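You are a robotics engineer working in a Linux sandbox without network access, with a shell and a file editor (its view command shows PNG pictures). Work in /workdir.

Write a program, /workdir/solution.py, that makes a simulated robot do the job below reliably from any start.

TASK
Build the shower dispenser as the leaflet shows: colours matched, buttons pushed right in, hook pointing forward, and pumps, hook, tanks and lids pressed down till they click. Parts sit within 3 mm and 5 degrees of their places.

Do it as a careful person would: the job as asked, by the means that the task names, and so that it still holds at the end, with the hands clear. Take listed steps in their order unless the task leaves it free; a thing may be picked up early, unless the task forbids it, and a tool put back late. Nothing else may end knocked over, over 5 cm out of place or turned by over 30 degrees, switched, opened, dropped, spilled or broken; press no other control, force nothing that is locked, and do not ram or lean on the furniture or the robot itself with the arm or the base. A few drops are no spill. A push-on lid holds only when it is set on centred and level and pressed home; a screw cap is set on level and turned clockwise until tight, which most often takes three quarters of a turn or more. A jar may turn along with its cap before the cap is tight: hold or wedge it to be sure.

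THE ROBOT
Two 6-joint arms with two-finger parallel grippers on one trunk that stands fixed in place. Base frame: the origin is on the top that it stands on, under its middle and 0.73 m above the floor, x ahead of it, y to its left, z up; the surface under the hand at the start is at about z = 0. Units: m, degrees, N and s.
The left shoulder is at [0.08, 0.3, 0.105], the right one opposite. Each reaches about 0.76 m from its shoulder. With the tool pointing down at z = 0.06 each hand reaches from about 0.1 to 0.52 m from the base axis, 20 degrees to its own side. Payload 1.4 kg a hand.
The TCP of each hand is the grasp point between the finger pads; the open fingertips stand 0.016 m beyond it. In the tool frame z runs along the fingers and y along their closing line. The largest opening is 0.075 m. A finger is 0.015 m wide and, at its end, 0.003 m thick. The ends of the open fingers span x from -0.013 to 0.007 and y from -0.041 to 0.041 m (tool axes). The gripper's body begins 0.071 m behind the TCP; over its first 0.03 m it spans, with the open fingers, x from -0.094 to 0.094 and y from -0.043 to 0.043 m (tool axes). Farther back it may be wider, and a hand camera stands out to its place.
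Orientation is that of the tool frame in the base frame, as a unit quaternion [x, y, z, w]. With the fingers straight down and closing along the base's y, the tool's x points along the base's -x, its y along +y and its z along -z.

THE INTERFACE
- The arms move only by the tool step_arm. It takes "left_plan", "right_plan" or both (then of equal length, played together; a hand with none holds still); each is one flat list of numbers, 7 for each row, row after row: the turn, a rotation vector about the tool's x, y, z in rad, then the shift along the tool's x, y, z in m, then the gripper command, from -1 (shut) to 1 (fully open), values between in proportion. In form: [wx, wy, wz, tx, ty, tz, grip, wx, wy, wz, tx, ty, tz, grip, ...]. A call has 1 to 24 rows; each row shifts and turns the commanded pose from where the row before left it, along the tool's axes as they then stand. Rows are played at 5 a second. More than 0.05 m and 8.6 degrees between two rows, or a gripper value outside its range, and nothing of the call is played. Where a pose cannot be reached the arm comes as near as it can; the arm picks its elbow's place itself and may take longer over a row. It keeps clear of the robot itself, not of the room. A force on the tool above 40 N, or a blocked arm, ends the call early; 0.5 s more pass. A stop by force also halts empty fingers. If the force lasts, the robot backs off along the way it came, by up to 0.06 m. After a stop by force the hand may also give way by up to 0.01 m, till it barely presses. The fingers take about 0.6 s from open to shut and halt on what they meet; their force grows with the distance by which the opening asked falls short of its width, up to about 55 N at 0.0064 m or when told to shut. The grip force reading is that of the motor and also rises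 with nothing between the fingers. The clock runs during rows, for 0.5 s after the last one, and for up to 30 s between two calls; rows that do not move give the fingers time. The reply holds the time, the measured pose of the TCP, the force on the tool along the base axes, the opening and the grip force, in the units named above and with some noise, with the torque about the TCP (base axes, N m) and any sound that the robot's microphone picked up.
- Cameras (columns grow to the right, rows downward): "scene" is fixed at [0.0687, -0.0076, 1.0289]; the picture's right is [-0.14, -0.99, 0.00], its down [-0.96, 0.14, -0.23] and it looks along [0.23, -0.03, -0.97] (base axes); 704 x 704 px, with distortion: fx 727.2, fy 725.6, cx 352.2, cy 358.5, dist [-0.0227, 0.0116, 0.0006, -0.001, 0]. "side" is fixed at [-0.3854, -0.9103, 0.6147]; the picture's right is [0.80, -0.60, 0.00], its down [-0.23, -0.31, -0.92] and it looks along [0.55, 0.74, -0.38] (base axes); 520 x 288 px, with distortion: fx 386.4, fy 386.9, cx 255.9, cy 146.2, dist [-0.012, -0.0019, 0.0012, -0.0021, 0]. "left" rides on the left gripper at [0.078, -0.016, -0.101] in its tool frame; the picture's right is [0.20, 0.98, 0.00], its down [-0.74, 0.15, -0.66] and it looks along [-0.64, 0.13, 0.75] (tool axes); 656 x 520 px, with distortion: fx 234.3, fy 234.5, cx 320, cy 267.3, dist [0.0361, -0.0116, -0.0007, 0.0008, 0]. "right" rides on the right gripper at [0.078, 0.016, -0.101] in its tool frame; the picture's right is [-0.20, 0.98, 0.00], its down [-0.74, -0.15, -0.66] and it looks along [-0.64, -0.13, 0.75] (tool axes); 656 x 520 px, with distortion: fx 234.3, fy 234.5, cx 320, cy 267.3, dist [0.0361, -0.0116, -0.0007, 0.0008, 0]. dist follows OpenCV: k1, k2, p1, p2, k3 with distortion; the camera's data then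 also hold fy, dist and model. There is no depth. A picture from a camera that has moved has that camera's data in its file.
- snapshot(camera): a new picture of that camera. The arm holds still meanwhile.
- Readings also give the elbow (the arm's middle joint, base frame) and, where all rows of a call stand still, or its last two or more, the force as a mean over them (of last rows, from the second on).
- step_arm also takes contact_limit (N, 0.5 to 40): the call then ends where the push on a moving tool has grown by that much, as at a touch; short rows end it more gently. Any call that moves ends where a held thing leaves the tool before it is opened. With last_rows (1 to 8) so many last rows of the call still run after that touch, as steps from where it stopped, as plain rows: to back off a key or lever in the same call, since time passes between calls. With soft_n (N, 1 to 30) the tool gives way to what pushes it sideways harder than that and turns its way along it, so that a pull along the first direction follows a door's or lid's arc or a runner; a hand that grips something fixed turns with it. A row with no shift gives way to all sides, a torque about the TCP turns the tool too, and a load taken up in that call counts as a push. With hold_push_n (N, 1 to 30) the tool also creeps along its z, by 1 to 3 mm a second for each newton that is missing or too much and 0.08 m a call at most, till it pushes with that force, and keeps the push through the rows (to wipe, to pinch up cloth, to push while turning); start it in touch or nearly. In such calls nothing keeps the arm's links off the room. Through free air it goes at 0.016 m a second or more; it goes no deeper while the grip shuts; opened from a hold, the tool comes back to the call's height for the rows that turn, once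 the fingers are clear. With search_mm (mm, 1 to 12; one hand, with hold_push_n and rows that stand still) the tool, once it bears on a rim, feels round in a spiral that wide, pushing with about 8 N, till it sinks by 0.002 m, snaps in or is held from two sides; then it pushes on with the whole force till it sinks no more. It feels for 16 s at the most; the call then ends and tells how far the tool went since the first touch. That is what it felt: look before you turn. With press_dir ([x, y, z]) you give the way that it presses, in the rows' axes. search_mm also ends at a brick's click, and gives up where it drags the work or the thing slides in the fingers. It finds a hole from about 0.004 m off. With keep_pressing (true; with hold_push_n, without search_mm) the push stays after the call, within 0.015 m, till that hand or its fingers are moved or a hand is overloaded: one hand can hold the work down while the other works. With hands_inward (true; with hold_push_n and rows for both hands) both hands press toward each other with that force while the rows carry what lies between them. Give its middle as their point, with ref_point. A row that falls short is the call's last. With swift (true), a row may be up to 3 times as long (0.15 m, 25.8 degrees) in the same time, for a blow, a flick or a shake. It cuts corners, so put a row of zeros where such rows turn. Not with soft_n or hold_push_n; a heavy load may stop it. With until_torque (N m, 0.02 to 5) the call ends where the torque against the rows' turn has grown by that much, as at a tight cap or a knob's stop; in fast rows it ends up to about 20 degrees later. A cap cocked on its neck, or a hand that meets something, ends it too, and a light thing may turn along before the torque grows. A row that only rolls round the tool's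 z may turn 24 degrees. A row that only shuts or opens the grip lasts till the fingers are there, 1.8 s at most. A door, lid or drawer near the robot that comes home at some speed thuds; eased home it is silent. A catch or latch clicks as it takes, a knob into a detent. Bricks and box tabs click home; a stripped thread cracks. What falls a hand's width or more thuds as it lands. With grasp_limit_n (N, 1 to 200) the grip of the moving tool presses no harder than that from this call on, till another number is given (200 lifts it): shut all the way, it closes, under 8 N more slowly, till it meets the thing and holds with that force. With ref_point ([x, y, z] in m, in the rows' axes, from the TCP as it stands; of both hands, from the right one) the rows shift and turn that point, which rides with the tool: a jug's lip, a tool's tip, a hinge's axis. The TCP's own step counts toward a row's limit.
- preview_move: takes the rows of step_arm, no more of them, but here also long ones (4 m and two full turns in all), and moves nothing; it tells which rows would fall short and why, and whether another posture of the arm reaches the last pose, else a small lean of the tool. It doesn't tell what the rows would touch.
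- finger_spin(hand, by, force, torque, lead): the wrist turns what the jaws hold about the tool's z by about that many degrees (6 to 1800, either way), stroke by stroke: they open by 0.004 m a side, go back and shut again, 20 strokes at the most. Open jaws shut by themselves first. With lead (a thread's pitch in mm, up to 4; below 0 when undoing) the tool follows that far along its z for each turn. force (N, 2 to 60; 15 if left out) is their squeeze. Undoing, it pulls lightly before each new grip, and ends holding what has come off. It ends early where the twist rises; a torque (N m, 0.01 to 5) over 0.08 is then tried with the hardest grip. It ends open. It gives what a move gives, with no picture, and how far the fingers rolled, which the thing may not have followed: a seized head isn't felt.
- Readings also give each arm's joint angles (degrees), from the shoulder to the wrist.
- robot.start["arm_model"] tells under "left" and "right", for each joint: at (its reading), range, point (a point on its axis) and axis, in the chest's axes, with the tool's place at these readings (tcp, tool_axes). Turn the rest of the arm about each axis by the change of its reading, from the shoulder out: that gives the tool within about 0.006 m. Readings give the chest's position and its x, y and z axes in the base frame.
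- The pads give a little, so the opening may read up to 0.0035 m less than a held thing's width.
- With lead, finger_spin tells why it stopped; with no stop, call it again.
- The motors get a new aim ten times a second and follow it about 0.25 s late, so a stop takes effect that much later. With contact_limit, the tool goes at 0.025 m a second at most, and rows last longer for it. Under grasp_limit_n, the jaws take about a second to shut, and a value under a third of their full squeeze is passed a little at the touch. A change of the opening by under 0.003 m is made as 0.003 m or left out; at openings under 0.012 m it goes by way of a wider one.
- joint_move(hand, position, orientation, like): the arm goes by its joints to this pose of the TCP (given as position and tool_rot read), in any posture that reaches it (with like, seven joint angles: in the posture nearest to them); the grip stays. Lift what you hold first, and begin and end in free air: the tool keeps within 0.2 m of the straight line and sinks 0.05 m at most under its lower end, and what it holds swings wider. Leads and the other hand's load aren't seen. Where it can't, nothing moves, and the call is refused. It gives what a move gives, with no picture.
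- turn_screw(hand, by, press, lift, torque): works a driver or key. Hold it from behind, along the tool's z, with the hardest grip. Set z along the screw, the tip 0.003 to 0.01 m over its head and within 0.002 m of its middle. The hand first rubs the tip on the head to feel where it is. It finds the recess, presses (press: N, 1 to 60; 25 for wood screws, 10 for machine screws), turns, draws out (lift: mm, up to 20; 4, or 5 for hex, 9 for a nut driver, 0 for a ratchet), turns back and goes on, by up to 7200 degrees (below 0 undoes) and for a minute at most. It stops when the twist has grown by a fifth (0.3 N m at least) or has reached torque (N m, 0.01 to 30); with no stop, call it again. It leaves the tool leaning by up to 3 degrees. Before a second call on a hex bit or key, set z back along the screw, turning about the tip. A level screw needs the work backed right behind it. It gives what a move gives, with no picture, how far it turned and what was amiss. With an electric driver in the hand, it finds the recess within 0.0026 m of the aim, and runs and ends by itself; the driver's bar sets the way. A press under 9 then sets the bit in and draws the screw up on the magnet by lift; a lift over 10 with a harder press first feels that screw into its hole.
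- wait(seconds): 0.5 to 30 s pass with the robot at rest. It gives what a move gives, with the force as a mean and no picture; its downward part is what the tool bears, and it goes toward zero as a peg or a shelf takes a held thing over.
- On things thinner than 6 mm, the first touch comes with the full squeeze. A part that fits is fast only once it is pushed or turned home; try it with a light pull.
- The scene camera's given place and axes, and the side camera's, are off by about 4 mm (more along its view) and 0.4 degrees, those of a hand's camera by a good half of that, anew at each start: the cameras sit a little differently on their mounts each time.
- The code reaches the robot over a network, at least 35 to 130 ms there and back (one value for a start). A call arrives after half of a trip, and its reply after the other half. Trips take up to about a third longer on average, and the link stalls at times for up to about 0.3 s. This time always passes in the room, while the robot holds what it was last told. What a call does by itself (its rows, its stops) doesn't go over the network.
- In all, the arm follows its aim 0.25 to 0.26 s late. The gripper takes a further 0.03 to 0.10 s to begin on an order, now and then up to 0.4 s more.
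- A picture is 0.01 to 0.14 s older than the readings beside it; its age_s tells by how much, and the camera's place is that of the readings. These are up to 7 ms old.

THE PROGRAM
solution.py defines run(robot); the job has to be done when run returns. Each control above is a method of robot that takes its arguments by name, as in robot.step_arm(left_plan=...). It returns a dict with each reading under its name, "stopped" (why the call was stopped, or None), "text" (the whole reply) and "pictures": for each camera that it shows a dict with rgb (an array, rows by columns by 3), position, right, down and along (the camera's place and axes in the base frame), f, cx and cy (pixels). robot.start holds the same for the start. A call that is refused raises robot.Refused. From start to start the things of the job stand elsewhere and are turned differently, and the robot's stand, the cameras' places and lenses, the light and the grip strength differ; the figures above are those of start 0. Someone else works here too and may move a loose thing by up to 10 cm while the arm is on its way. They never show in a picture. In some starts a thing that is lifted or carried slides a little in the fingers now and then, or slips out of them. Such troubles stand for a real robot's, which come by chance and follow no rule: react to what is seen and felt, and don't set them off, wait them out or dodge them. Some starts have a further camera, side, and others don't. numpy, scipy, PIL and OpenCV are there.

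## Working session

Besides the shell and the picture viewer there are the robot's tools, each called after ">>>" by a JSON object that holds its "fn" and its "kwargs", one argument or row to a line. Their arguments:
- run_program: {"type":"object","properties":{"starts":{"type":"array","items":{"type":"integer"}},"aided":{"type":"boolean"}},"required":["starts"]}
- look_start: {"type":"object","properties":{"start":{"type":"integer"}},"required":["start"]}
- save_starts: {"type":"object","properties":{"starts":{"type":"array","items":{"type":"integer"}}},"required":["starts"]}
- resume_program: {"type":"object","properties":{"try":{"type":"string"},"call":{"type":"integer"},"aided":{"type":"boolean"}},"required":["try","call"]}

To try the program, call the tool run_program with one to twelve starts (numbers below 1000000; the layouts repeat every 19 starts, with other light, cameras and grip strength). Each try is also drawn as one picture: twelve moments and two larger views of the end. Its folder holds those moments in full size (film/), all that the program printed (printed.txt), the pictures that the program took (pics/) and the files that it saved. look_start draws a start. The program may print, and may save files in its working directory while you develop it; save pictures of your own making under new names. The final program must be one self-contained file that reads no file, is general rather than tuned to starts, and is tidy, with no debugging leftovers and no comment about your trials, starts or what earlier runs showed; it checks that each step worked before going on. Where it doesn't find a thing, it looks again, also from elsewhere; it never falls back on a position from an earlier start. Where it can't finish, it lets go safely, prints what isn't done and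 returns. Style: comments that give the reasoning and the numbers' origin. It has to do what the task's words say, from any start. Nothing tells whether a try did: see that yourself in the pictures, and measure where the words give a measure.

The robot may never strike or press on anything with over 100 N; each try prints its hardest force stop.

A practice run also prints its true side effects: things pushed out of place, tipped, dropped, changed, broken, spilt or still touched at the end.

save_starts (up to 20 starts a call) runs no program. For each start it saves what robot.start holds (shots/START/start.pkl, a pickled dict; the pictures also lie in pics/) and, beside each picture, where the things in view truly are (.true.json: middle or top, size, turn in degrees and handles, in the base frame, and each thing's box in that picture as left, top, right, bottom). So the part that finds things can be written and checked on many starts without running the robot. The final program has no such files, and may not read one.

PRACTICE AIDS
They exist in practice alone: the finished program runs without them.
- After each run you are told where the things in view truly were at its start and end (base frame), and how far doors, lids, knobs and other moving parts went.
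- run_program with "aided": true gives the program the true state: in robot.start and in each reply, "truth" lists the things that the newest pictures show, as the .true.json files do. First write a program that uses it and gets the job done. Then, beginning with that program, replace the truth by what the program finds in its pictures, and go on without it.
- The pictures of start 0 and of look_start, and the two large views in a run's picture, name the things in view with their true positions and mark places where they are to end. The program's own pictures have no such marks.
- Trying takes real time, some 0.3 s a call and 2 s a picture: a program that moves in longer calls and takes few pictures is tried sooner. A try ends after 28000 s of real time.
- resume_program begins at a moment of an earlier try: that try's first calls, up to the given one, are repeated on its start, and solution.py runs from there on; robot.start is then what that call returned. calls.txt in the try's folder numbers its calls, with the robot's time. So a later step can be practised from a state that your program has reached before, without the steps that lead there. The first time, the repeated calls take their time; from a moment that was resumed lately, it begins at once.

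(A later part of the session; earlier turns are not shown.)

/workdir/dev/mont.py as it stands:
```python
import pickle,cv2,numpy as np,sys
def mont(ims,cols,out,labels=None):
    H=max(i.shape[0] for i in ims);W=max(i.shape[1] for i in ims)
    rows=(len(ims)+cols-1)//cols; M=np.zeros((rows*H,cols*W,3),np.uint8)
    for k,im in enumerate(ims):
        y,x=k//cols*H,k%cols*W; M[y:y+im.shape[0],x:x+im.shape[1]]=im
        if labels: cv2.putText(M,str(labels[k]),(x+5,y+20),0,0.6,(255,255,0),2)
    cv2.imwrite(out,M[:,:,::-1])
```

```bash
cd /workdir; ls; ls src dev; cat src/a_geometry.py
```

```text
dev
pics
runs
shots
solution.py
src
start0
v
dev:
__pycache__
cam0.py
cams.pkl
cams2.pkl
cams3.pkl
fit0.py
kin0.py
load.py
mont.py
mounts.pkl
t1.py
t2.py
t3.py
t4.py
t5.py
t5b.py
t6.py
t7.py

src:
a_geometry.py
b_shapes.py
c_vision.py
import itertools
from dataclasses import dataclass

import cv2
import numpy as np
from scipy.spatial import ConvexHull
from scipy.spatial.transform import Rotation

MM, DEG = 0.001, np.pi / 180
X, Y, Z = np.eye(3)


# --------------------------------------------------------------------------
# Rigid motions. Poses are 4 x 4 matrices; all of these also take stacks.
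# --------------------------------------------------------------------------

def rigid(turn=np.eye(3), place=np.zeros(3)):
    turn, place = np.asarray(turn, float), np.asarray(place, float)
    pose = np.zeros(np.broadcast_shapes(turn.shape[:-2], place.shape[:-1]) + (4, 4))
    pose[..., :3, :3], pose[..., :3, 3], pose[..., 3, 3] = turn, place, 1
    return pose


def shift(by):
    return rigid(place=by)


def spin(vector):
    """The pose that turns by a rotation vector."""
    vector = np.asarray(vector, float)
    turn = Rotation.from_rotvec(vector.reshape(-1, 3)).as_matrix()
    return rigid(turn.reshape(vector.shape[:-1] + (3, 3)))


def about(axis, angle):
    return spin(np.multiply.outer(angle, axis))


def inverse(pose):
    turn = np.swapaxes(pose[..., :3, :3], -1, -2)
    return rigid(turn, -(turn @ pose[..., :3, 3:])[..., 0])


def twist(six):
    """The pose of a rotation vector and a shift, given as six numbers."""
    six = np.asarray(six, float)
    return shift(six[..., 3:]) @ spin(six[..., :3])


def untwist(pose):
    vector = Rotation.from_matrix(pose[..., :3, :3].reshape(-1, 3, 3)).as_rotvec()
    return np.concatenate([vector.reshape(pose.shape[:-2] + (3,)), pose[..., :3, 3]], -1)


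def carry(pose, points):
    """Points (n x 3) of a frame, as seen from outside it."""
    return points @ np.swapaxes(pose[..., :3, :3], -1, -2) + pose[..., None, :3, 3]


def length(vectors):
    return np.linalg.norm(vectors, axis=-1)


def unit(vectors):
    vectors = np.asarray(vectors, float)
    return vectors / (length(vectors)[..., None] + 1e-12)


def apart(a, b):
    """The distance and the angle between two poses."""
    step = untwist(inverse(a) @ b)
    return length(step[..., 3:]), length(step[..., :3])


def spread(degrees, millimetres):
    """Standard deviations of a pose, from one or three numbers of each kind."""
    return np.r_[np.broadcast_to(degrees, 3) * DEG, np.broadcast_to(millimetres, 3) * MM]


# --------------------------------------------------------------------------
# The arms. Joints: base yaw, shoulder, elbow, wrist pitch, wrist tilt, roll,
# signed alike for both arms. The lengths are those of robot.start["arm_model"].
# --------------------------------------------------------------------------

SIDE = {"left": 1, "right": -1}
OTHER = {"left": "right", "right": "left"}
SHOULDER_OUT, UPPER_ARM, FOREARM, WRIST = 0.020, 0.264, 0.2522, 0.074
FOREARM_BEND = 13.76 * DEG
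TOOL = np.array([0.044, 0, 0.1663])  # the TCP, from where the tilt and roll axes cross
# The base could swing farther, but there is no work behind the robot.
LOWEST = np.array([-125, -88, 2, -88, -88, -118]) * DEG
HIGHEST = np.array([125, 118, 175, 88, 88, 118]) * DEG
FULL_GAP = 0.075


def arm_base(hand):
    return np.array([0.06, 0.3 * SIDE[hand], 0.105])


def links(hand, q):
    """The frames of the upper arm, forearm, wrist and tool at joint angles q."""
    q = np.asarray(q, float)
    upper = (shift(arm_base(hand)) @ about(Z, q[..., 0]) @ shift(SHOULDER_OUT * X)
             @ about(Y, q[..., 1]))
    fore = upper @ shift(UPPER_ARM * Z) @ about(Y, q[..., 2] - FOREARM_BEND)
    wrist = fore @ shift(FOREARM * Z) @ about(Y, q[..., 3] + FOREARM_BEND)
    tool = wrist @ shift(WRIST * Z) @ about(X, q[..., 4]) @ about(Z, q[..., 5]) @ shift(TOOL)
    return upper, fore, wrist, tool


def forward(hand, q):
    return links(hand, q)[3]


def solve(hand, pose):
    """Joint angles, elbow up, for tool poses; NaN where the arm is too short."""
    turn = pose[..., :3, :3]
    crossing = pose[..., :3, 3] - turn @ TOOL - arm_base(hand)
    yaw = np.arctan2(crossing[..., 1], crossing[..., 0])
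    cos, sin = np.cos(yaw)[..., None], np.sin(yaw)[..., None]
    outward = cos * turn[..., 0, :] + sin * turn[..., 1, :]
    sideways = cos * turn[..., 1, :] - sin * turn[..., 0, :]
    pitch = (np.arctan2(outward[..., 2], turn[..., 2, 2]) + np.pi / 2) % (2 * np.pi) - np.pi / 2
    tilt = -np.arcsin(np.clip(sideways[..., 2], -1, 1))
    roll = np.arctan2(sideways[..., 0], sideways[..., 1])
    out = length(crossing[..., :2]) - SHOULDER_OUT - WRIST * np.sin(pitch)
    up = crossing[..., 2] - WRIST * np.cos(pitch)
    bend = (out ** 2 + up ** 2 - UPPER_ARM ** 2 - FOREARM ** 2) / (2 * UPPER_ARM * FOREARM)
    bend = np.arccos(np.where(abs(bend) <= 1, bend, np.nan))
    shoulder = np.arctan2(out, up) - np.arctan2(FOREARM * np.sin(bend),
                                                UPPER_ARM + FOREARM * np.cos(bend))
    elbow = bend + FOREARM_BEND
    return np.stack([yaw, shoulder, elbow, pitch - shoulder - elbow, tilt, roll], -1)


def jacobian(hand, q):
    """The tool's twist, in its own axes, for a small turn of each joint."""
    return untwist(inverse(forward(hand, q)) @ forward(hand, q + 1e-5 * np.eye(6))).T / 1e-5
```

```bash
cd /workdir; cat src/b_shapes.py; cat src/c_vision.py
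```

```text
# --------------------------------------------------------------------------
# Shapes of the kit, as edges to look for. Sizes are in mm, measured from
# close-ups. In every part's frame z is up and -x the front when it is built in.
# --------------------------------------------------------------------------

COLOURS = ("blue", "pink", "green")
LOOKS = COLOURS + ("light", "dark", "grey", "black", "white", "brown")


class Shape:
    """Sample points on edges, each with the look of its inner side, and convex solids."""

    def __init__(self, spacing):
        self.spacing, self.rows, self.solids, self.corners = spacing, [], [], np.zeros((0, 3))

    def edge(self, a, b, look, face, inward=None, hidden=(0, 0, 0)):
        """Seen while `face` is turned to the camera and `hidden` is not."""
        a, b = np.asarray(a, float), np.asarray(b, float)
        along, count = unit(b - a), max(1, round(length(b - a) / self.spacing))
        inward = np.cross(face, along) if inward is None else inward
        for share in (np.arange(count) + 0.5) / count:
            self.rows.append([*(a + share * (b - a)) * MM, *along, *unit(inward), *face, *hidden,
                              LOOKS.index(look)])

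    def patch(self, outline, look):
        """A flat mark; its outline runs anticlockwise as seen from outside."""
        face = unit(np.cross(outline[1] - outline[0], outline[2] - outline[1]))
        for a, b in zip(outline, np.roll(outline, -1, 0)):
            self.edge(a, b, look, face)

    def solid(self, points, look=None, where=lambda middle: True):
        """A convex solid: it hides what is behind it, and shows its silhouette."""
        hull = ConvexHull(points)
        self.solids.append(np.unique(hull.equations.round(6), axis=0) * [1, 1, 1, MM])
        self.corners = np.vstack([self.corners, points[hull.vertices] * MM])
        for corners, plane, beside in zip(hull.simplices, hull.equations, hull.neighbors):
            for k, other in enumerate(hull.equations[beside, :3]):
                a, b = points[np.delete(corners, k)]
                if look and plane[:3] @ other < 0.9999 and where((a + b) / 2):
                    self.edge(a, b, look, plane[:3], -plane[:3] - other, other)

    def finish(self):
        table = np.array(self.rows).reshape(-1, 16)
        self.points, self.along, self.inward, self.face, self.hidden = np.hsplit(table[:, :15], 5)
        self.look = table[:, 15].astype(int)
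        return self


def ring(radius, z, sides=24):
    angle = np.arange(sides) * 2 * np.pi / sides
    return np.c_[radius * np.cos(angle), radius * np.sin(angle), np.full(sides, z)]


def rounded(half_x, half_y, radius, z):
    angle = np.array([0, 30, 60, 90]) * DEG
    return np.array([[(half_x - radius) * sx + radius * np.cos(a + k * np.pi / 2),
                      (half_y - radius) * sy + radius * np.sin(a + k * np.pi / 2), z]
                     for k, (sx, sy) in enumerate([(1, 1), (-1, 1), (-1, -1), (1, -1)])
                     for a in angle])


def oblong(middle, u, v):
    return np.array([middle - u - v, middle + u - v, middle + u + v, middle - u + v])


def block(low, high):
    return np.array(list(itertools.product(*zip(low, high))), float)


def rod(a, b, radius):
    along = unit(np.subtract(b, a))
    circle = ring(radius, 0, 12) @ np.array([Y, np.cross(along, Y), along])
    return np.vstack([circle + a, circle + b])


def pump_shape(r=9.5,zb=7,zc=20,rc=6.5,R=12):
    shape = Shape(3)
    shape.solid(np.vstack([ring(R, -23), ring(R, zb)]), "black")
    shape.solid(np.vstack([ring(r, zb), ring(r, zc), ring(rc, 23)]), "white")
    return shape.finish()


def button_shape(colour,hx=19,hy=18,c=0.7):
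    shape = Shape(3)
    half = np.array([hx, hy, 11.0])
    shape.solid(np.vstack([block(-half + cut, half - cut) for cut in c * (1 - np.eye(3))]), colour)
    return shape.finish()


def lid_shape(colour,r=7,z0=-1,z1=7,c=2,p=23.5,h=27):
    shape = Shape(3)
    shape.solid(np.vstack([rounded(h, h, r, z0), rounded(h, h, r, z1), rounded(h-c, h-c, r-c, 9)]),
                colour)
    shape.solid(np.vstack([rounded(p, p, 4, -9), rounded(p, p, 4, z0)]), colour)
    return shape.finish()


def tank_shape(colour,r=7,b0=-45,b1=-29,l0=-20,l1=24,lw=18,h=27,hl=27.2):
    shape = Shape(4)
    shape.solid(np.vstack([rounded(h, h, r, -47.5), rounded(h, h, r, 47.5)]), "grey",
                where=lambda middle: not b0 < middle[2] < b1)
    for out in (X, Y, -X, -Y):
        side = np.cross(Z, out)
        shape.patch(oblong(hl * out + (l0+l1)/2 * Z, lw * side, (l1-l0)/2 * Z), colour)
        for z, inward in ((b0, Z), (b1, -Z)):
            shape.edge(hl * out - 20 * side + z * Z, hl * out + 20 * side + z * Z, colour, out, inward)
    return shape.finish()


def hook_shape(h=22,w=12,zw=13,xw=-30,xt=-35,zt=24,r=3):
    shape = Shape(2.5)
    shape.solid(block([-w, -8, -h], [w, 8, h]))
    for out in (Y, -Y):
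        shape.patch(oblong(8 * out, w * np.cross(Z, out), h * Z), "grey")
    shape.patch(oblong(h * Z, w * X, 8 * Y), "grey")
    shape.solid(rod([-w, 0, zw], [xw, 0, zw], r), "grey")
    shape.solid(rod([xw, 0, zw], [xt, 0, zt], r), "grey")
    return shape.finish()


# The body's frame lies on the table under the middle of its outline.
BOARD_TOP, DECK, FRONT, PLATE_TOP = 12, 62, -40.5, 102
BAY = {"blue": 77, "pink": 13, "green": -51}  # y of each colour's column
HOLE_X, SLOT, WINDOW_Z = 7.5, np.array([4.5, -97.5, DECK]), 38
BOARD = block([-134, -345.5, 0], [143, 371.5, BOARD_TOP])


def body_shape():
    shape = Shape(4)
    for colour, y in BAY.items():
        shape.patch(oblong(np.array([-29.4, y, DECK]), 7 * X, 28 * Y), colour)
        shape.patch(oblong(np.array([FRONT, y, 55.4]), -28 * Y, 4.4 * Z), colour)
        shape.patch(ring(12.5, DECK) + [HOLE_X, y, 0], "dark")
        shape.patch(oblong(np.array([FRONT, y, WINDOW_Z]), -18.5 * Y, 11.4 * Z), "dark")
    shape.patch(oblong(SLOT, 12.5 * X, 8.5 * Y), "dark")
    shape.edge([FRONT, 106, DECK], [FRONT, -106, DECK], "light", Z)
    shape.edge([-36, -111, DECK], [36, -111, DECK], "light", Z)
    shape.edge([34, 111, DECK], [-36, 111, DECK], "light", Z)
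    shape.edge([40.5, -106, DECK], [40.5, -86, DECK], "light", Z)
    shape.edge([FRONT, 90, BOARD_TOP], [FRONT, -90, BOARD_TOP], "grey", -X, Z)
    shape.solid(block([FRONT, -111, BOARD_TOP], [40.5, 111, DECK]))
    shape.solid(block([36.5, -84.5, DECK], [40.5, 106.5, PLATE_TOP]), "grey",
                where=lambda middle: middle[2] > PLATE_TOP - 1)
    return shape.finish()


def bench_shape():
    """The body with the board's outline, which steadies the tilt of a view."""
    shape = body_shape()
    shape.spacing = 12
    shape.patch(BOARD[[1, 5, 7, 3]], "brown")
    return shape.finish()


def finger_shape(gap):
    """Both fingers in the tool frame, as their own camera sees them."""
    shape = Shape(2)
    to_camera = unit([0.6, 0, -0.8])
    for side in (1, -1):
        def at(x, y, z):
            return np.array([x, side * (y + gap / MM / 2), z])
        shape.edge(at(5.7, 3.1, 15), at(5.8, 7.5, -11), "dark", to_camera, -side * Y)
        shape.edge(at(5.8, 7.5, -11), at(6, 21.6, -45), "dark", to_camera, -side * Y)
        for _ in range(3):
            shape.edge(at(5.7, 0.6, 16.2), at(5.7, 2.2, 16.2), "dark", to_camera, -Z)
        shape.edge(at(-9, -0.15, 12), at(-38, 1.05, -21), "dark", to_camera, side * Y)
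        for corners in ([(5.7, 0, 16.2), (5.7, 3, 16.2), (-6, 0, 16.2), (-6, 3, 16.2),
                         (6, 0, -11), (6, 7.5, -11), (-29, 0, -11), (-29, 7.5, -11)],
                        [(6, 0, -11), (6, 7.5, -11), (-29, 0, -11), (-29, 7.5, -11),
                         (7, 2, -68), (7, 30, -62), (-75, 2, -62), (-75, 30, -62)]):
            shape.solid(np.array([at(*corner) for corner in corners]))
    shape.solid(block([-95, -70, -110], [10, 70, -64]))
    return shape.finish()


# --------------------------------------------------------------------------
# Vision: fitting a shape's edges to pictures.
# --------------------------------------------------------------------------

def soft(value, width):
    return 1 / (1 + np.exp(np.clip(-value / width, -20, 20)))


def sample(image, pixels):
    """Bilinear look-up of an n x m array of pixels."""
    return cv2.remap(image, pixels.astype(np.float32), None, cv2.INTER_LINEAR,
                     borderMode=cv2.BORDER_REPLICATE)


def given_pose(picture):
    axes = np.array([picture["right"], picture["down"], picture["along"]]).T
    return rigid(Rotation.from_matrix(axes).as_matrix(), picture["position"])


class View:
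    """A picture, its camera's pose, and how much each pixel has each look."""

    def __init__(self, picture, pose, solids=()):
        self.pose, self.solids = pose, list(solids)
        self.rgb = picture["rgb"].astype(np.float32)
        self.focal = np.array([picture["f"], picture.get("fy", picture["f"])])
        self.centre = np.array([picture["cx"], picture["cy"]])
        self.lens = np.array(picture.get("dist", np.zeros(5)), float)
        self.size = np.array(self.rgb.shape[1::-1])
        # Ratios of the channels stay put when the light changes. As logarithms
        # (red / green, blue / green), the board is at (0.31, -0.16).
        red, green, blue = np.log(cv2.GaussianBlur(self.rgb, (0, 0), 0.7) + 8).transpose(2, 0, 1)
        u, v, level = red - green, blue - green, (red + green + blue) / 3
        board = (abs(u - 0.31) < 0.12) & (abs(v + 0.16) < 0.12) & (abs(level - 4.45) < 0.45)
        middle = 4.5
        if board.mean() > 0.02:
            u, v = u - np.median(u[board]) + 0.31, v - np.median(v[board]) - 0.16
            middle = np.median(level[board])
        colours = [soft(np.minimum(v - u - 0.3, -u - 0.12), 0.05),
                   soft(np.minimum(u - 0.17, 2 * v - 0.07), 0.04),
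                   soft(np.minimum(-u, -v) - 0.13, 0.04)]
        grey = soft(0.23 - u + v, 0.05) * (1 - np.max(colours, 0))
        bright = soft(level - middle - 0.2, 0.1)
        brown = soft(u - 0.22, 0.03) * soft(-v, 0.03) * soft(middle + 0.5 - level, 0.1)
        self.looks = np.array(colours + [2 * level, -2 * level, grey, grey * (1 - bright),
                                         grey * bright, brown], np.float32)

    def project(self, points):
        local = (points - self.pose[:3, 3]) @ self.pose[:3, :3]
        flat = local[..., :2] / np.maximum(local[..., 2:], 0.01)
        x, y = flat[..., 0], flat[..., 1]
        k1, k2, p1, p2, k3 = self.lens
        r2 = np.minimum(x * x + y * y, 3.6)  # the lens model folds back beyond the corners
        gain = 1 + r2 * (k1 + r2 * (k2 + r2 * k3))
        bent = np.stack([x * gain + 2 * p1 * x * y + p2 * (r2 + 2 * x * x),
                         y * gain + 2 * p2 * x * y + p1 * (r2 + 2 * y * y)], -1)
        return bent * self.focal + self.centre

    def at_height(self, pixels, z):
        """Where the rays of these pixels meet a level plane."""
        flat = cv2.undistortPoints(((pixels - self.centre) / self.focal).reshape(-1, 1, 2),
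                                   np.eye(3), self.lens)[:, 0]
        rays = np.c_[flat, np.ones(len(flat))] @ self.pose[:3, :3].T
        eye = self.pose[:3, 3]
        return eye + rays * ((z - eye[2]) / np.minimum(rays[:, 2], -1e-3))[:, None]

    def sees(self, points, solids=()):
        """Which points are in the picture, with no solid in front of them."""
        pixels, eye = self.project(points), self.pose[:3, 3]
        seen = ((pixels > 3) & (pixels < self.size - 4)).all(1)
        seen &= (points - eye) @ self.pose[:3, 2] > 0.02
        for planes in self.solids + list(solids):
            start = planes[:, :3] @ eye + planes[:, 3]
            rate = (points[seen] - eye) @ planes[:, :3].T
            share = -start / np.where(abs(rate) < 1e-12, 1e-12, rate)
            enter = np.where(rate < 0, share, 0).max(1)
            leave = np.where(rate >= 0, share, 1).min(1)
            seen[seen] = np.maximum(enter, 0) >= np.minimum(leave, 1)
        return seen

    def edges(self, shape, pose, solids=()):
        """The edge samples in sight: numbers, points, pixels and inward normals."""
        to_eye = unit(carry(inverse(pose), self.pose[None, :3, 3]) - shape.points)
        least = np.where(shape.hidden.any(1), 0, 0.15)  # marks blur at a grazing angle
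        index = np.flatnonzero(((shape.face * to_eye).sum(1) > least)
                               & ((shape.hidden * to_eye).sum(1) <= 0))
        points = carry(pose, shape.points[index])
        seen = self.sees(points, list(solids) + placed(shape, pose, -0.4 * MM))
        index, points = index[seen], points[seen]
        pixels = self.project(points)
        along, inward = (self.project(points + 1e-4 * way[index] @ pose[:3, :3].T) - pixels
                         for way in (shape.along, shape.inward))
        normals = unit(along[:, ::-1] * [-1, 1])
        return index, points, pixels, normals * np.sign((normals * inward).sum(1))[:, None]

    def contrast(self, looks, pixels, normals, reach):
        """How much more of its look lies inside each edge than outside it."""
        inner, outer = (np.clip(np.rint(pixels + way * reach * normals), 0, self.size - 1).astype(int)
                        for way in (1, -1))
        return np.clip(self.looks[looks, inner[..., 1], inner[..., 0]]
                       - self.looks[looks, outer[..., 1], outer[..., 0]], -0.5, 1)

    def search(self, looks, pixels, normals, reach):
        """The offset of the best edge along each normal, and its strength (0 to 1)."""
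        offsets = np.arange(-round(2 * reach), round(2 * reach) + 1) / 2
        line = pixels[:, None] + offsets[:, None] * normals[:, None]
        across = normals[:, None]
        step = length(sample(self.rgb, line + across / 2) - sample(self.rgb, line - across / 2))
        match = sum(self.contrast(looks[:, None], line, across, r) for r in (1.6, 2.8)) / 2
        strength = np.clip(1.3 * match, 0, 1) * np.minimum(1.3 * step / (step + 10), 1)
        peak = (step[:, 1:-1] >= step[:, 2:]) & (step[:, 1:-1] > step[:, :-2])
        strength = strength[:, 1:-1] * peak
        best = (strength * np.exp(-0.5 * (offsets[1:-1] / reach) ** 2)).argmax(1)
        row = np.arange(len(best))
        a, b, c = (step[row, best + k] for k in range(3))
        fine = np.clip(0.5 * (a - c) / np.minimum(a - 2 * b + c, -1e-6), -1, 1)
        return offsets[best + 1] + fine / 2, strength[row, best]

    def slopes(self, points, normals, frame):
        """Pixels that each edge moves along its normal for a twist in `frame`."""
        local = (points - self.pose[:3, 3]) @ self.pose[:3, :3]
        pull = normals * self.focal / local[:, 2:]
        pull = np.c_[pull, -(pull * local[:, :2]).sum(1) / local[:, 2]]
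        pull = pull @ self.pose[:3, :3].T @ frame[:3, :3]
        return np.c_[np.cross(carry(inverse(frame), points), pull), pull]


def placed(shape, pose, grow=1.5 * MM):
    """A shape's solids at a pose, as planes."""
    back = inverse(pose)
    return [planes @ back - [0, 0, 0, grow] for planes in shape.solids]


@dataclass
class Fit:
    pose: np.ndarray
    score: float        # the share of the edges in sight that were found in place
    count: int          # edge samples in sight
    weight: np.ndarray  # what the pictures tell of a twist in the fit's frame (1 / covariance)


def fit(views, shape, guess, sigma, frame=None, solids=()):
    """The pose of a shape that is off `guess` by about `sigma`, a twist in `frame`."""
    frame = shift(guess[:3, 3]) if frame is None else frame
    local = inverse(frame) @ guess
    rng = np.random.default_rng(0)

    def sightings(six):
        pose = frame @ twist(six) @ local
        found = [(view, *view.edges(shape, pose, solids)) for view in views]
        return [entry for entry in found if len(entry[1])]

    def doubt(found, sigma):
        """By how many pixels the edges may be off."""
        return max([np.sqrt(((view.slopes(points, normals, frame) * sigma) ** 2).sum(1).mean())
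                    for view, _, points, _, normals in found], default=0)

    # Far off, nearest edges mislead: draw poses and keep the best, in rounds.
    six, width = np.zeros(6), sigma
    found = sightings(six)
    for _ in range(7):
        off = doubt(found, width)
        if off < 1.5:
            break
        draws = six + width * np.r_[np.zeros((1, 6)), rng.normal(size=(300, 6))]
        poses, merit = frame @ twist(draws) @ local, -0.7 * ((draws / sigma) ** 2).sum(1)
        for view, index, _, _, normals in found:
            pick = rng.permutation(len(index))[:200]
            pixels = view.project(carry(poses, shape.points[index[pick]]))
            for reach in (2, np.clip(off / 2, 3, 7)):
                merit += view.contrast(shape.look[index[pick]], pixels, normals[pick], reach).sum(1) / 2
        best = draws[np.argsort(-merit)[:15]]
        six, width = best[:7].mean(0), 0.25 * width + 0.75 * best.std(0)
        found = sightings(six)

    # Then Gauss-Newton on the distances to the edges, searching ever nearer.
    weight, hits = np.zeros((6, 6)), [np.zeros(0)]
    for reach in (6, 4, 3, 2.5, 2, 2):
        if not found:
            break
        reach = min(reach, 2 + 2 * doubt(found, sigma))
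        slope, offset, strength = (np.concatenate(column) for column in zip(*[
            (view.slopes(points, normals, frame), *view.search(shape.look[index], pixels, normals, reach))
            for view, index, points, pixels, normals in found]))
        step = np.zeros(6)
        for _ in range(4):
            miss = offset - slope @ step
            trust = strength / (1 + (miss / (reach / 4)) ** 2) / (reach / 3) ** 2
            weight = slope.T @ (trust[:, None] * slope)
            step = np.linalg.solve(weight + np.diag(sigma ** -2.0),
                                   slope.T @ (trust * offset) - six / sigma ** 2)
        hits = [strength * np.exp(-0.5 * ((offset - slope @ step) / 0.8) ** 2)]
        six = untwist(twist(step) @ twist(six))
        found = sightings(six)
    hits = hits[0]
    return Fit(frame @ twist(six) @ local, hits.sum() / max(len(hits), 1), len(hits), weight)
```

```bash
cd /workdir; cat dev/load.py dev/kin0.py dev/t7.py; cat solution.py
```

```text
import glob,os,pickle,json,time,sys
_src=''.join(open(f).read() for f in sorted(glob.glob('/workdir/src/*.py')))
open('/tmp/core_%d.py'%os.getuid(),'w').write(_src)
exec(compile(_src,'/tmp/core_%d.py'%os.getuid(),'exec'))
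from mont import mont
np.set_printoptions(suppress=True,linewidth=170,precision=2)
def read_pose(r,h): return rigid(Rotation.from_quat(r[h+'_tool_rot']).as_matrix(),r[h+'_position'])
def overlay(view,items,s=2,crop=None,solids=(),gamma=0.8):
    im=cv2.resize((255*(view.rgb/255)**gamma).astype(np.uint8),None,fx=s,fy=s,interpolation=cv2.INTER_CUBIC); U=[]
    for k,(sh,T) in enumerate(items):
        _,_,px,_=view.edges(sh,T,solids); U.append(px)
        for u in px: cv2.circle(im,tuple(np.round(((u+.5)*s-.5)*16).astype(int)),14,(255,0,0) if k==0 else (255,255,0),-1,cv2.LINE_AA,4)
    if crop and len(U[0]):
        c=(U[0].min(0)+U[0].max(0))/2*s; x,y=np.clip(c-crop/2,0,np.array(im.shape[1::-1])-crop).astype(int); im=im[y:y+crop,x:x+crop]
    return im
def sixs(v): return '['+' '.join('%6.2f'%a for a in np.r_[v[:3]/DEG,v[3:]/MM])+']'
import numpy as np, pickle, time
from scipy.spatial.transform import Rotation as Rot
D=np.pi/180
def mk(R=np.eye(3),p=(0,0,0)):
    T=np.eye(4);T[:3,:3]=R;T[:3,3]=p;return T
def inv(T):
    return mk(T[:3,:3].T,-T[:3,:3].T@T[:3,3])
def rv(v): return Rot.from_rotvec(v).as_matrix()
def rlog(R): return Rot.from_matrix(R).as_rotvec()
def Rx(a): return rv([a,0,0])
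def Ry(a): return rv([0,a,0])
def Rz(a): return rv([0,0,a])
SIDE={'left':1,'right':-1}
L1,L2,OFF,L3,L4,LX=0.264,0.2522,13.76*D,0.074,0.1663,0.044
# canonical joints: yaw, shoulder, elbow, pitch, side tilt, roll
def canon(hand,q7):
    s=SIDE[hand]; q=np.array(q7,float)*D
    return np.array([-s*q[0],q[1],q[3],q[4],-s*(q[5]-90*D),-s*q[6]])
def lims(hand):
    lo=np.array([-148,-88,2,-88,-88,-118.]);hi=np.array([173,118,175,88,88,118.])
    if hand=='left': lo[0],hi[0]=-173,148
    return lo*D,hi*D
def fk(hand,q,allf=False):
    b=np.array([0.06,0.3*SIDE[hand],0.105]); R1=Rz(q[0])
    p2=b+R1@[0.02,0,0]
    p3=p2+R1@Ry(q[1])@[0,0,L1]
    p4=p3+R1@Ry(q[1]+q[2]-OFF)@[0,0,L2]
    R4=R1@Ry(q[1]+q[2]+q[3]); w=p4+R4@[0,0,L3]
    R=R4@Rx(q[4])@Rz(q[5])
    T=mk(R,w+R@[LX,0,L4])
    return (T,[b,p2,p3,p4,w]) if allf else T
def ik(hand,T,margin=0):
    R=T[:3,:3]; w=T[:3,3]-R@[LX,0,L4]-[0.06,0.3*SIDE[hand],0.105]
    a=np.arctan2(w[1],w[0]); r=np.hypot(w[0],w[1])-0.02
    M=Rz(-a)@R
    ph=np.arctan2(M[0,2],M[2,2])
    if ph<-0.5*np.pi: ph+=2*np.pi
    t=-np.arcsin(np.clip(M[1,2],-1,1)); ro=np.arctan2(M[1,0],M[1,1])
    x,z=r-L3*np.sin(ph),w[2]-L3*np.cos(ph)
    c=(x*x+z*z-L1*L1-L2*L2)/(2*L1*L2)
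    if abs(c)>1: return None
    e=np.arccos(c); s=np.arctan2(x,z)-np.arctan2(L2*np.sin(e),L1+L2*np.cos(e))
    q=np.array([a,s,e+OFF,ph-s-e-OFF,t,ro]); lo,hi=lims(hand)
    if np.any(q<lo+margin*D) or np.any(q>hi-margin*D): return None
    return q
def pose(r,h): return mk(Rot.from_quat(r[h+'_tool_rot']).as_matrix(),r[h+'_position'])
def cam_T(p): return mk(np.array([p['right'],p['down'],p['along']]).T,p['position'])
class Rob:
    def __init__(s,robot):
        s.r=robot; s.last=robot.start; s.log=[]; s.pics=[]
        s.cmd={h:pose(s.last,h) for h in SIDE}; s.grip={h:1.0 if s.last[h+'_finger_gap']>0.07 else -1.0 for h in SIDE}
    def call(s,name,**k):
        r=getattr(s.r,name)(**k)
        if 'left_position' in r: s.last=r
        s.log.append((name,k,{a:b for a,b in r.items() if a!='pictures'},{h:s.cmd[h].copy() for h in SIDE}))
        return r
    def rows(s,h,Ts,g=None,**k):
        out=[]
        if g is not None: s.grip[h]=g
        for T in Ts:
            d=inv(s.cmd[h])@T; out.append(list(rlog(d[:3,:3]))+list(d[:3,3])+[s.grip[h]]); s.cmd[h]=T
        for i in range(0,len(out),24):
            r=s.call('step_arm',**{h+'_plan':[float(x) for row in out[i:i+24] for x in row]},**k)
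            if r['stopped'] or 'out of reach' in r['text']:
                print('!!',r['stopped'],[l for l in r['text'].split('\n') if 'reach' in l]); s.cmd[h]=pose(r,h); break
        return r
    def line(s,h,T,step=0.02,ang=6,g=None,**k):
        A=s.cmd[h]; w=rlog(A[:3,:3].T@T[:3,:3]); d=T[:3,3]-A[:3,3]
        n=int(max(np.linalg.norm(d)/step,np.linalg.norm(w)/D/ang))+1
        return s.rows(h,[mk(A[:3,:3]@rv(w*i/n),A[:3,3]+d*i/n) for i in range(1,n+1)],g,**k)
    def joints(s,h,q):
        q0=ik(h,s.cmd[h],-3); A=s.cmd[h]
        for n in range(1,200):
            Ts=[fk(h,q0+(q-q0)*i/n) for i in range(n+1)]
            if all(np.linalg.norm(a[:3,3]-b[:3,3])<0.03 and np.linalg.norm(rlog(a[:3,:3].T@b[:3,:3]))<7*D for a,b in zip(Ts,Ts[1:])): break
        return s.rows(h,Ts[1:]+[Ts[-1]])
    def snap(s,c,tag=''):
        r=s.r.snapshot(camera=c); p=r['pictures'][c]
        s.pics.append(dict(cam=c,tag=tag,pic=p,state={a:b for a,b in s.last.items() if a!='pictures'},truth=r.get('truth'),cmd={h:s.cmd[h].copy() for h in SIDE})); return p
    def save(s): pickle.dump(dict(log=s.log,pics=s.pics),open('log.pkl','wb'))
def CAM(h):
    s=SIDE[h]; a=np.array([-0.64,0.13*s,0.75]);r=np.array([0.2*s,0.98,0]);a/=np.linalg.norm(a);r-=a*(a@r);r/=np.linalg.norm(r)
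    return mk(np.array([r,np.cross(a,r),a]).T,[0.078,-0.016*s,-0.101])
def hand_pts():
    P=[[x,y,z] for x in(-0.015,0.01) for y in(-0.042,0.042) for z in (0.016,)]
    P+=[[x,y,z] for x in(-0.095,-0.05,0.0,0.015) for y in(-0.06,0,0.06) for z in (-0.06,-0.1)]
    P+=[[0.078+x,y,-0.101+z] for x in(-0.02,0.02) for y in(-0.035,0.035) for z in (-0.02,0.02)]
    P+=[[-0.044+x,y,z] for x in(-0.04,0.04) for y in(-0.04,0.04) for z in (-0.15,-0.2,-0.27)]
    return np.array(P)
HP=hand_pts()
def view(h,target,campos,boxes,n=6000,seed=0,up=(0.15,0.7)):
    rng=np.random.default_rng(seed); best=None; C=CAM(h); target=np.array(target);campos=np.array(campos)
    for i in range(n):
        cp=campos+rng.normal(size=3)*0.02*(i/n)*2
        z=target-cp; z/=np.linalg.norm(z); x=np.cross(z,rng.normal(size=3)); x/=np.linalg.norm(x)
        R=np.array([x,np.cross(z,x),z]).T@Rx(-rng.uniform(*up))@Ry(rng.normal()*0.25)
        T=mk(R,cp)@inv(C); q=ik(h,T,4)
        if q is None: continue
        P=HP@T[:3,:3].T+T[:3,3]
        if any(np.any(np.all((P>lo)&(P<hi),1)) for lo,hi in boxes): continue
        v=R.T@z
        c=np.linalg.norm(cp-campos)+0.03*abs(v[0])+0.03*abs(v[1]+0.4)+0.003*abs(q[5])
        if best is None or c<best[0]: best=(c,q)
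    return None if best is None else best[1]
from load import *
P=pickle.load(open('../runs/003_start0/log.pkl','rb'))['pics']
OFFS={'left':np.array([-2.3,-0.12,0.04,-0.64,-4.27,-0.92])*DEG,'right':np.array([0.99,-0.37,0.91,-1.03,2.13,3.42])*DEG}
B=shift([0.318,0.012,0]); bench=bench_shape(); V={}; mounts={}
for i,p in enumerate(P[:31]):
    h=p['cam']
    if h not in SIDE: continue
    H0=read_pose(p['state'],h); C=inverse(H0)@given_pose(p['pic']); H=forward(h,solve(h,H0)+OFFS[h]); fs=finger_shape(p['state'][h+'_finger_gap'])
    t=time.time(); v=View(p['pic'],C); t1=time.time()
    f=fit([v],fs,np.eye(4),spread(0.25,[1.7,1.7,3]),C); C=inverse(f.pose)@C; t2=time.time()
    v=View(p['pic'],H@C,placed(fs,H)); g=fit([v],bench,B,spread(0.6,3),H); d=B@inverse(g.pose); v.pose=d@v.pose; v.solids=placed(fs,d@H); V[i]=v
    print(i,h,'%.2f'%f.score,np.round(C[:3,3]*1000,1),'%.2f %d'%(g.score,g.count),sixs(untwist(inverse(H)@d@H)),'%.2f %.2f %.2f'%(t1-t,t2-t1,time.time()-t2))
pickle.dump({i:v.pose for i,v in V.items()},open('cams3.pkl','wb'))
import sys; sys.path.insert(0,'/workdir/dev')
from kin0 import *
def run(robot):
    R=Rob(robot)
    home={h:np.array([0,-10,75,75,0,0])*D for h in SIDE}
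    for h in SIDE: R.joints(h,home[h])
    for g in (1,0.5,0,-0.5,-1):
        for h in SIDE:
            R.rows(h,[R.cmd[h]]*4,g); R.snap(h,f'g{g}')
    for roll in (0,90,-90):
        for g in (1,-1):
            R.joints('left',np.array([-75,-40,80,50,0,roll])*D); R.rows('left',[R.cmd['left']]*5,g); R.snap('scene',f'{roll} {g}')
    R.joints('left',np.array([-50,-40,95,35,-20,0])*D)
    for roll in (0,90,-90,45,-45):
        R.joints('left',np.array([-50,-40,95,35,-20,roll])*D); R.rows('left',[R.cmd['left']]*5,1)
        if roll==0:
            T=R.cmd['left']; tg=T[:3,3]-0.03*T[:3,2]
            q=view('right',tg,tg+[-0.08,-0.15,0.1],[(tg-0.06,tg+0.06),(np.array([-1,-1,-1]),np.array([1,1,0.12])),(np.array([-.1,-.07,-1]),np.array([.1,.07,1]))],up=(0.3,0.5)); print(tg,q/D)
            R.joints('right',q)
        R.snap('right',f'side {roll}')
    R.save()
```

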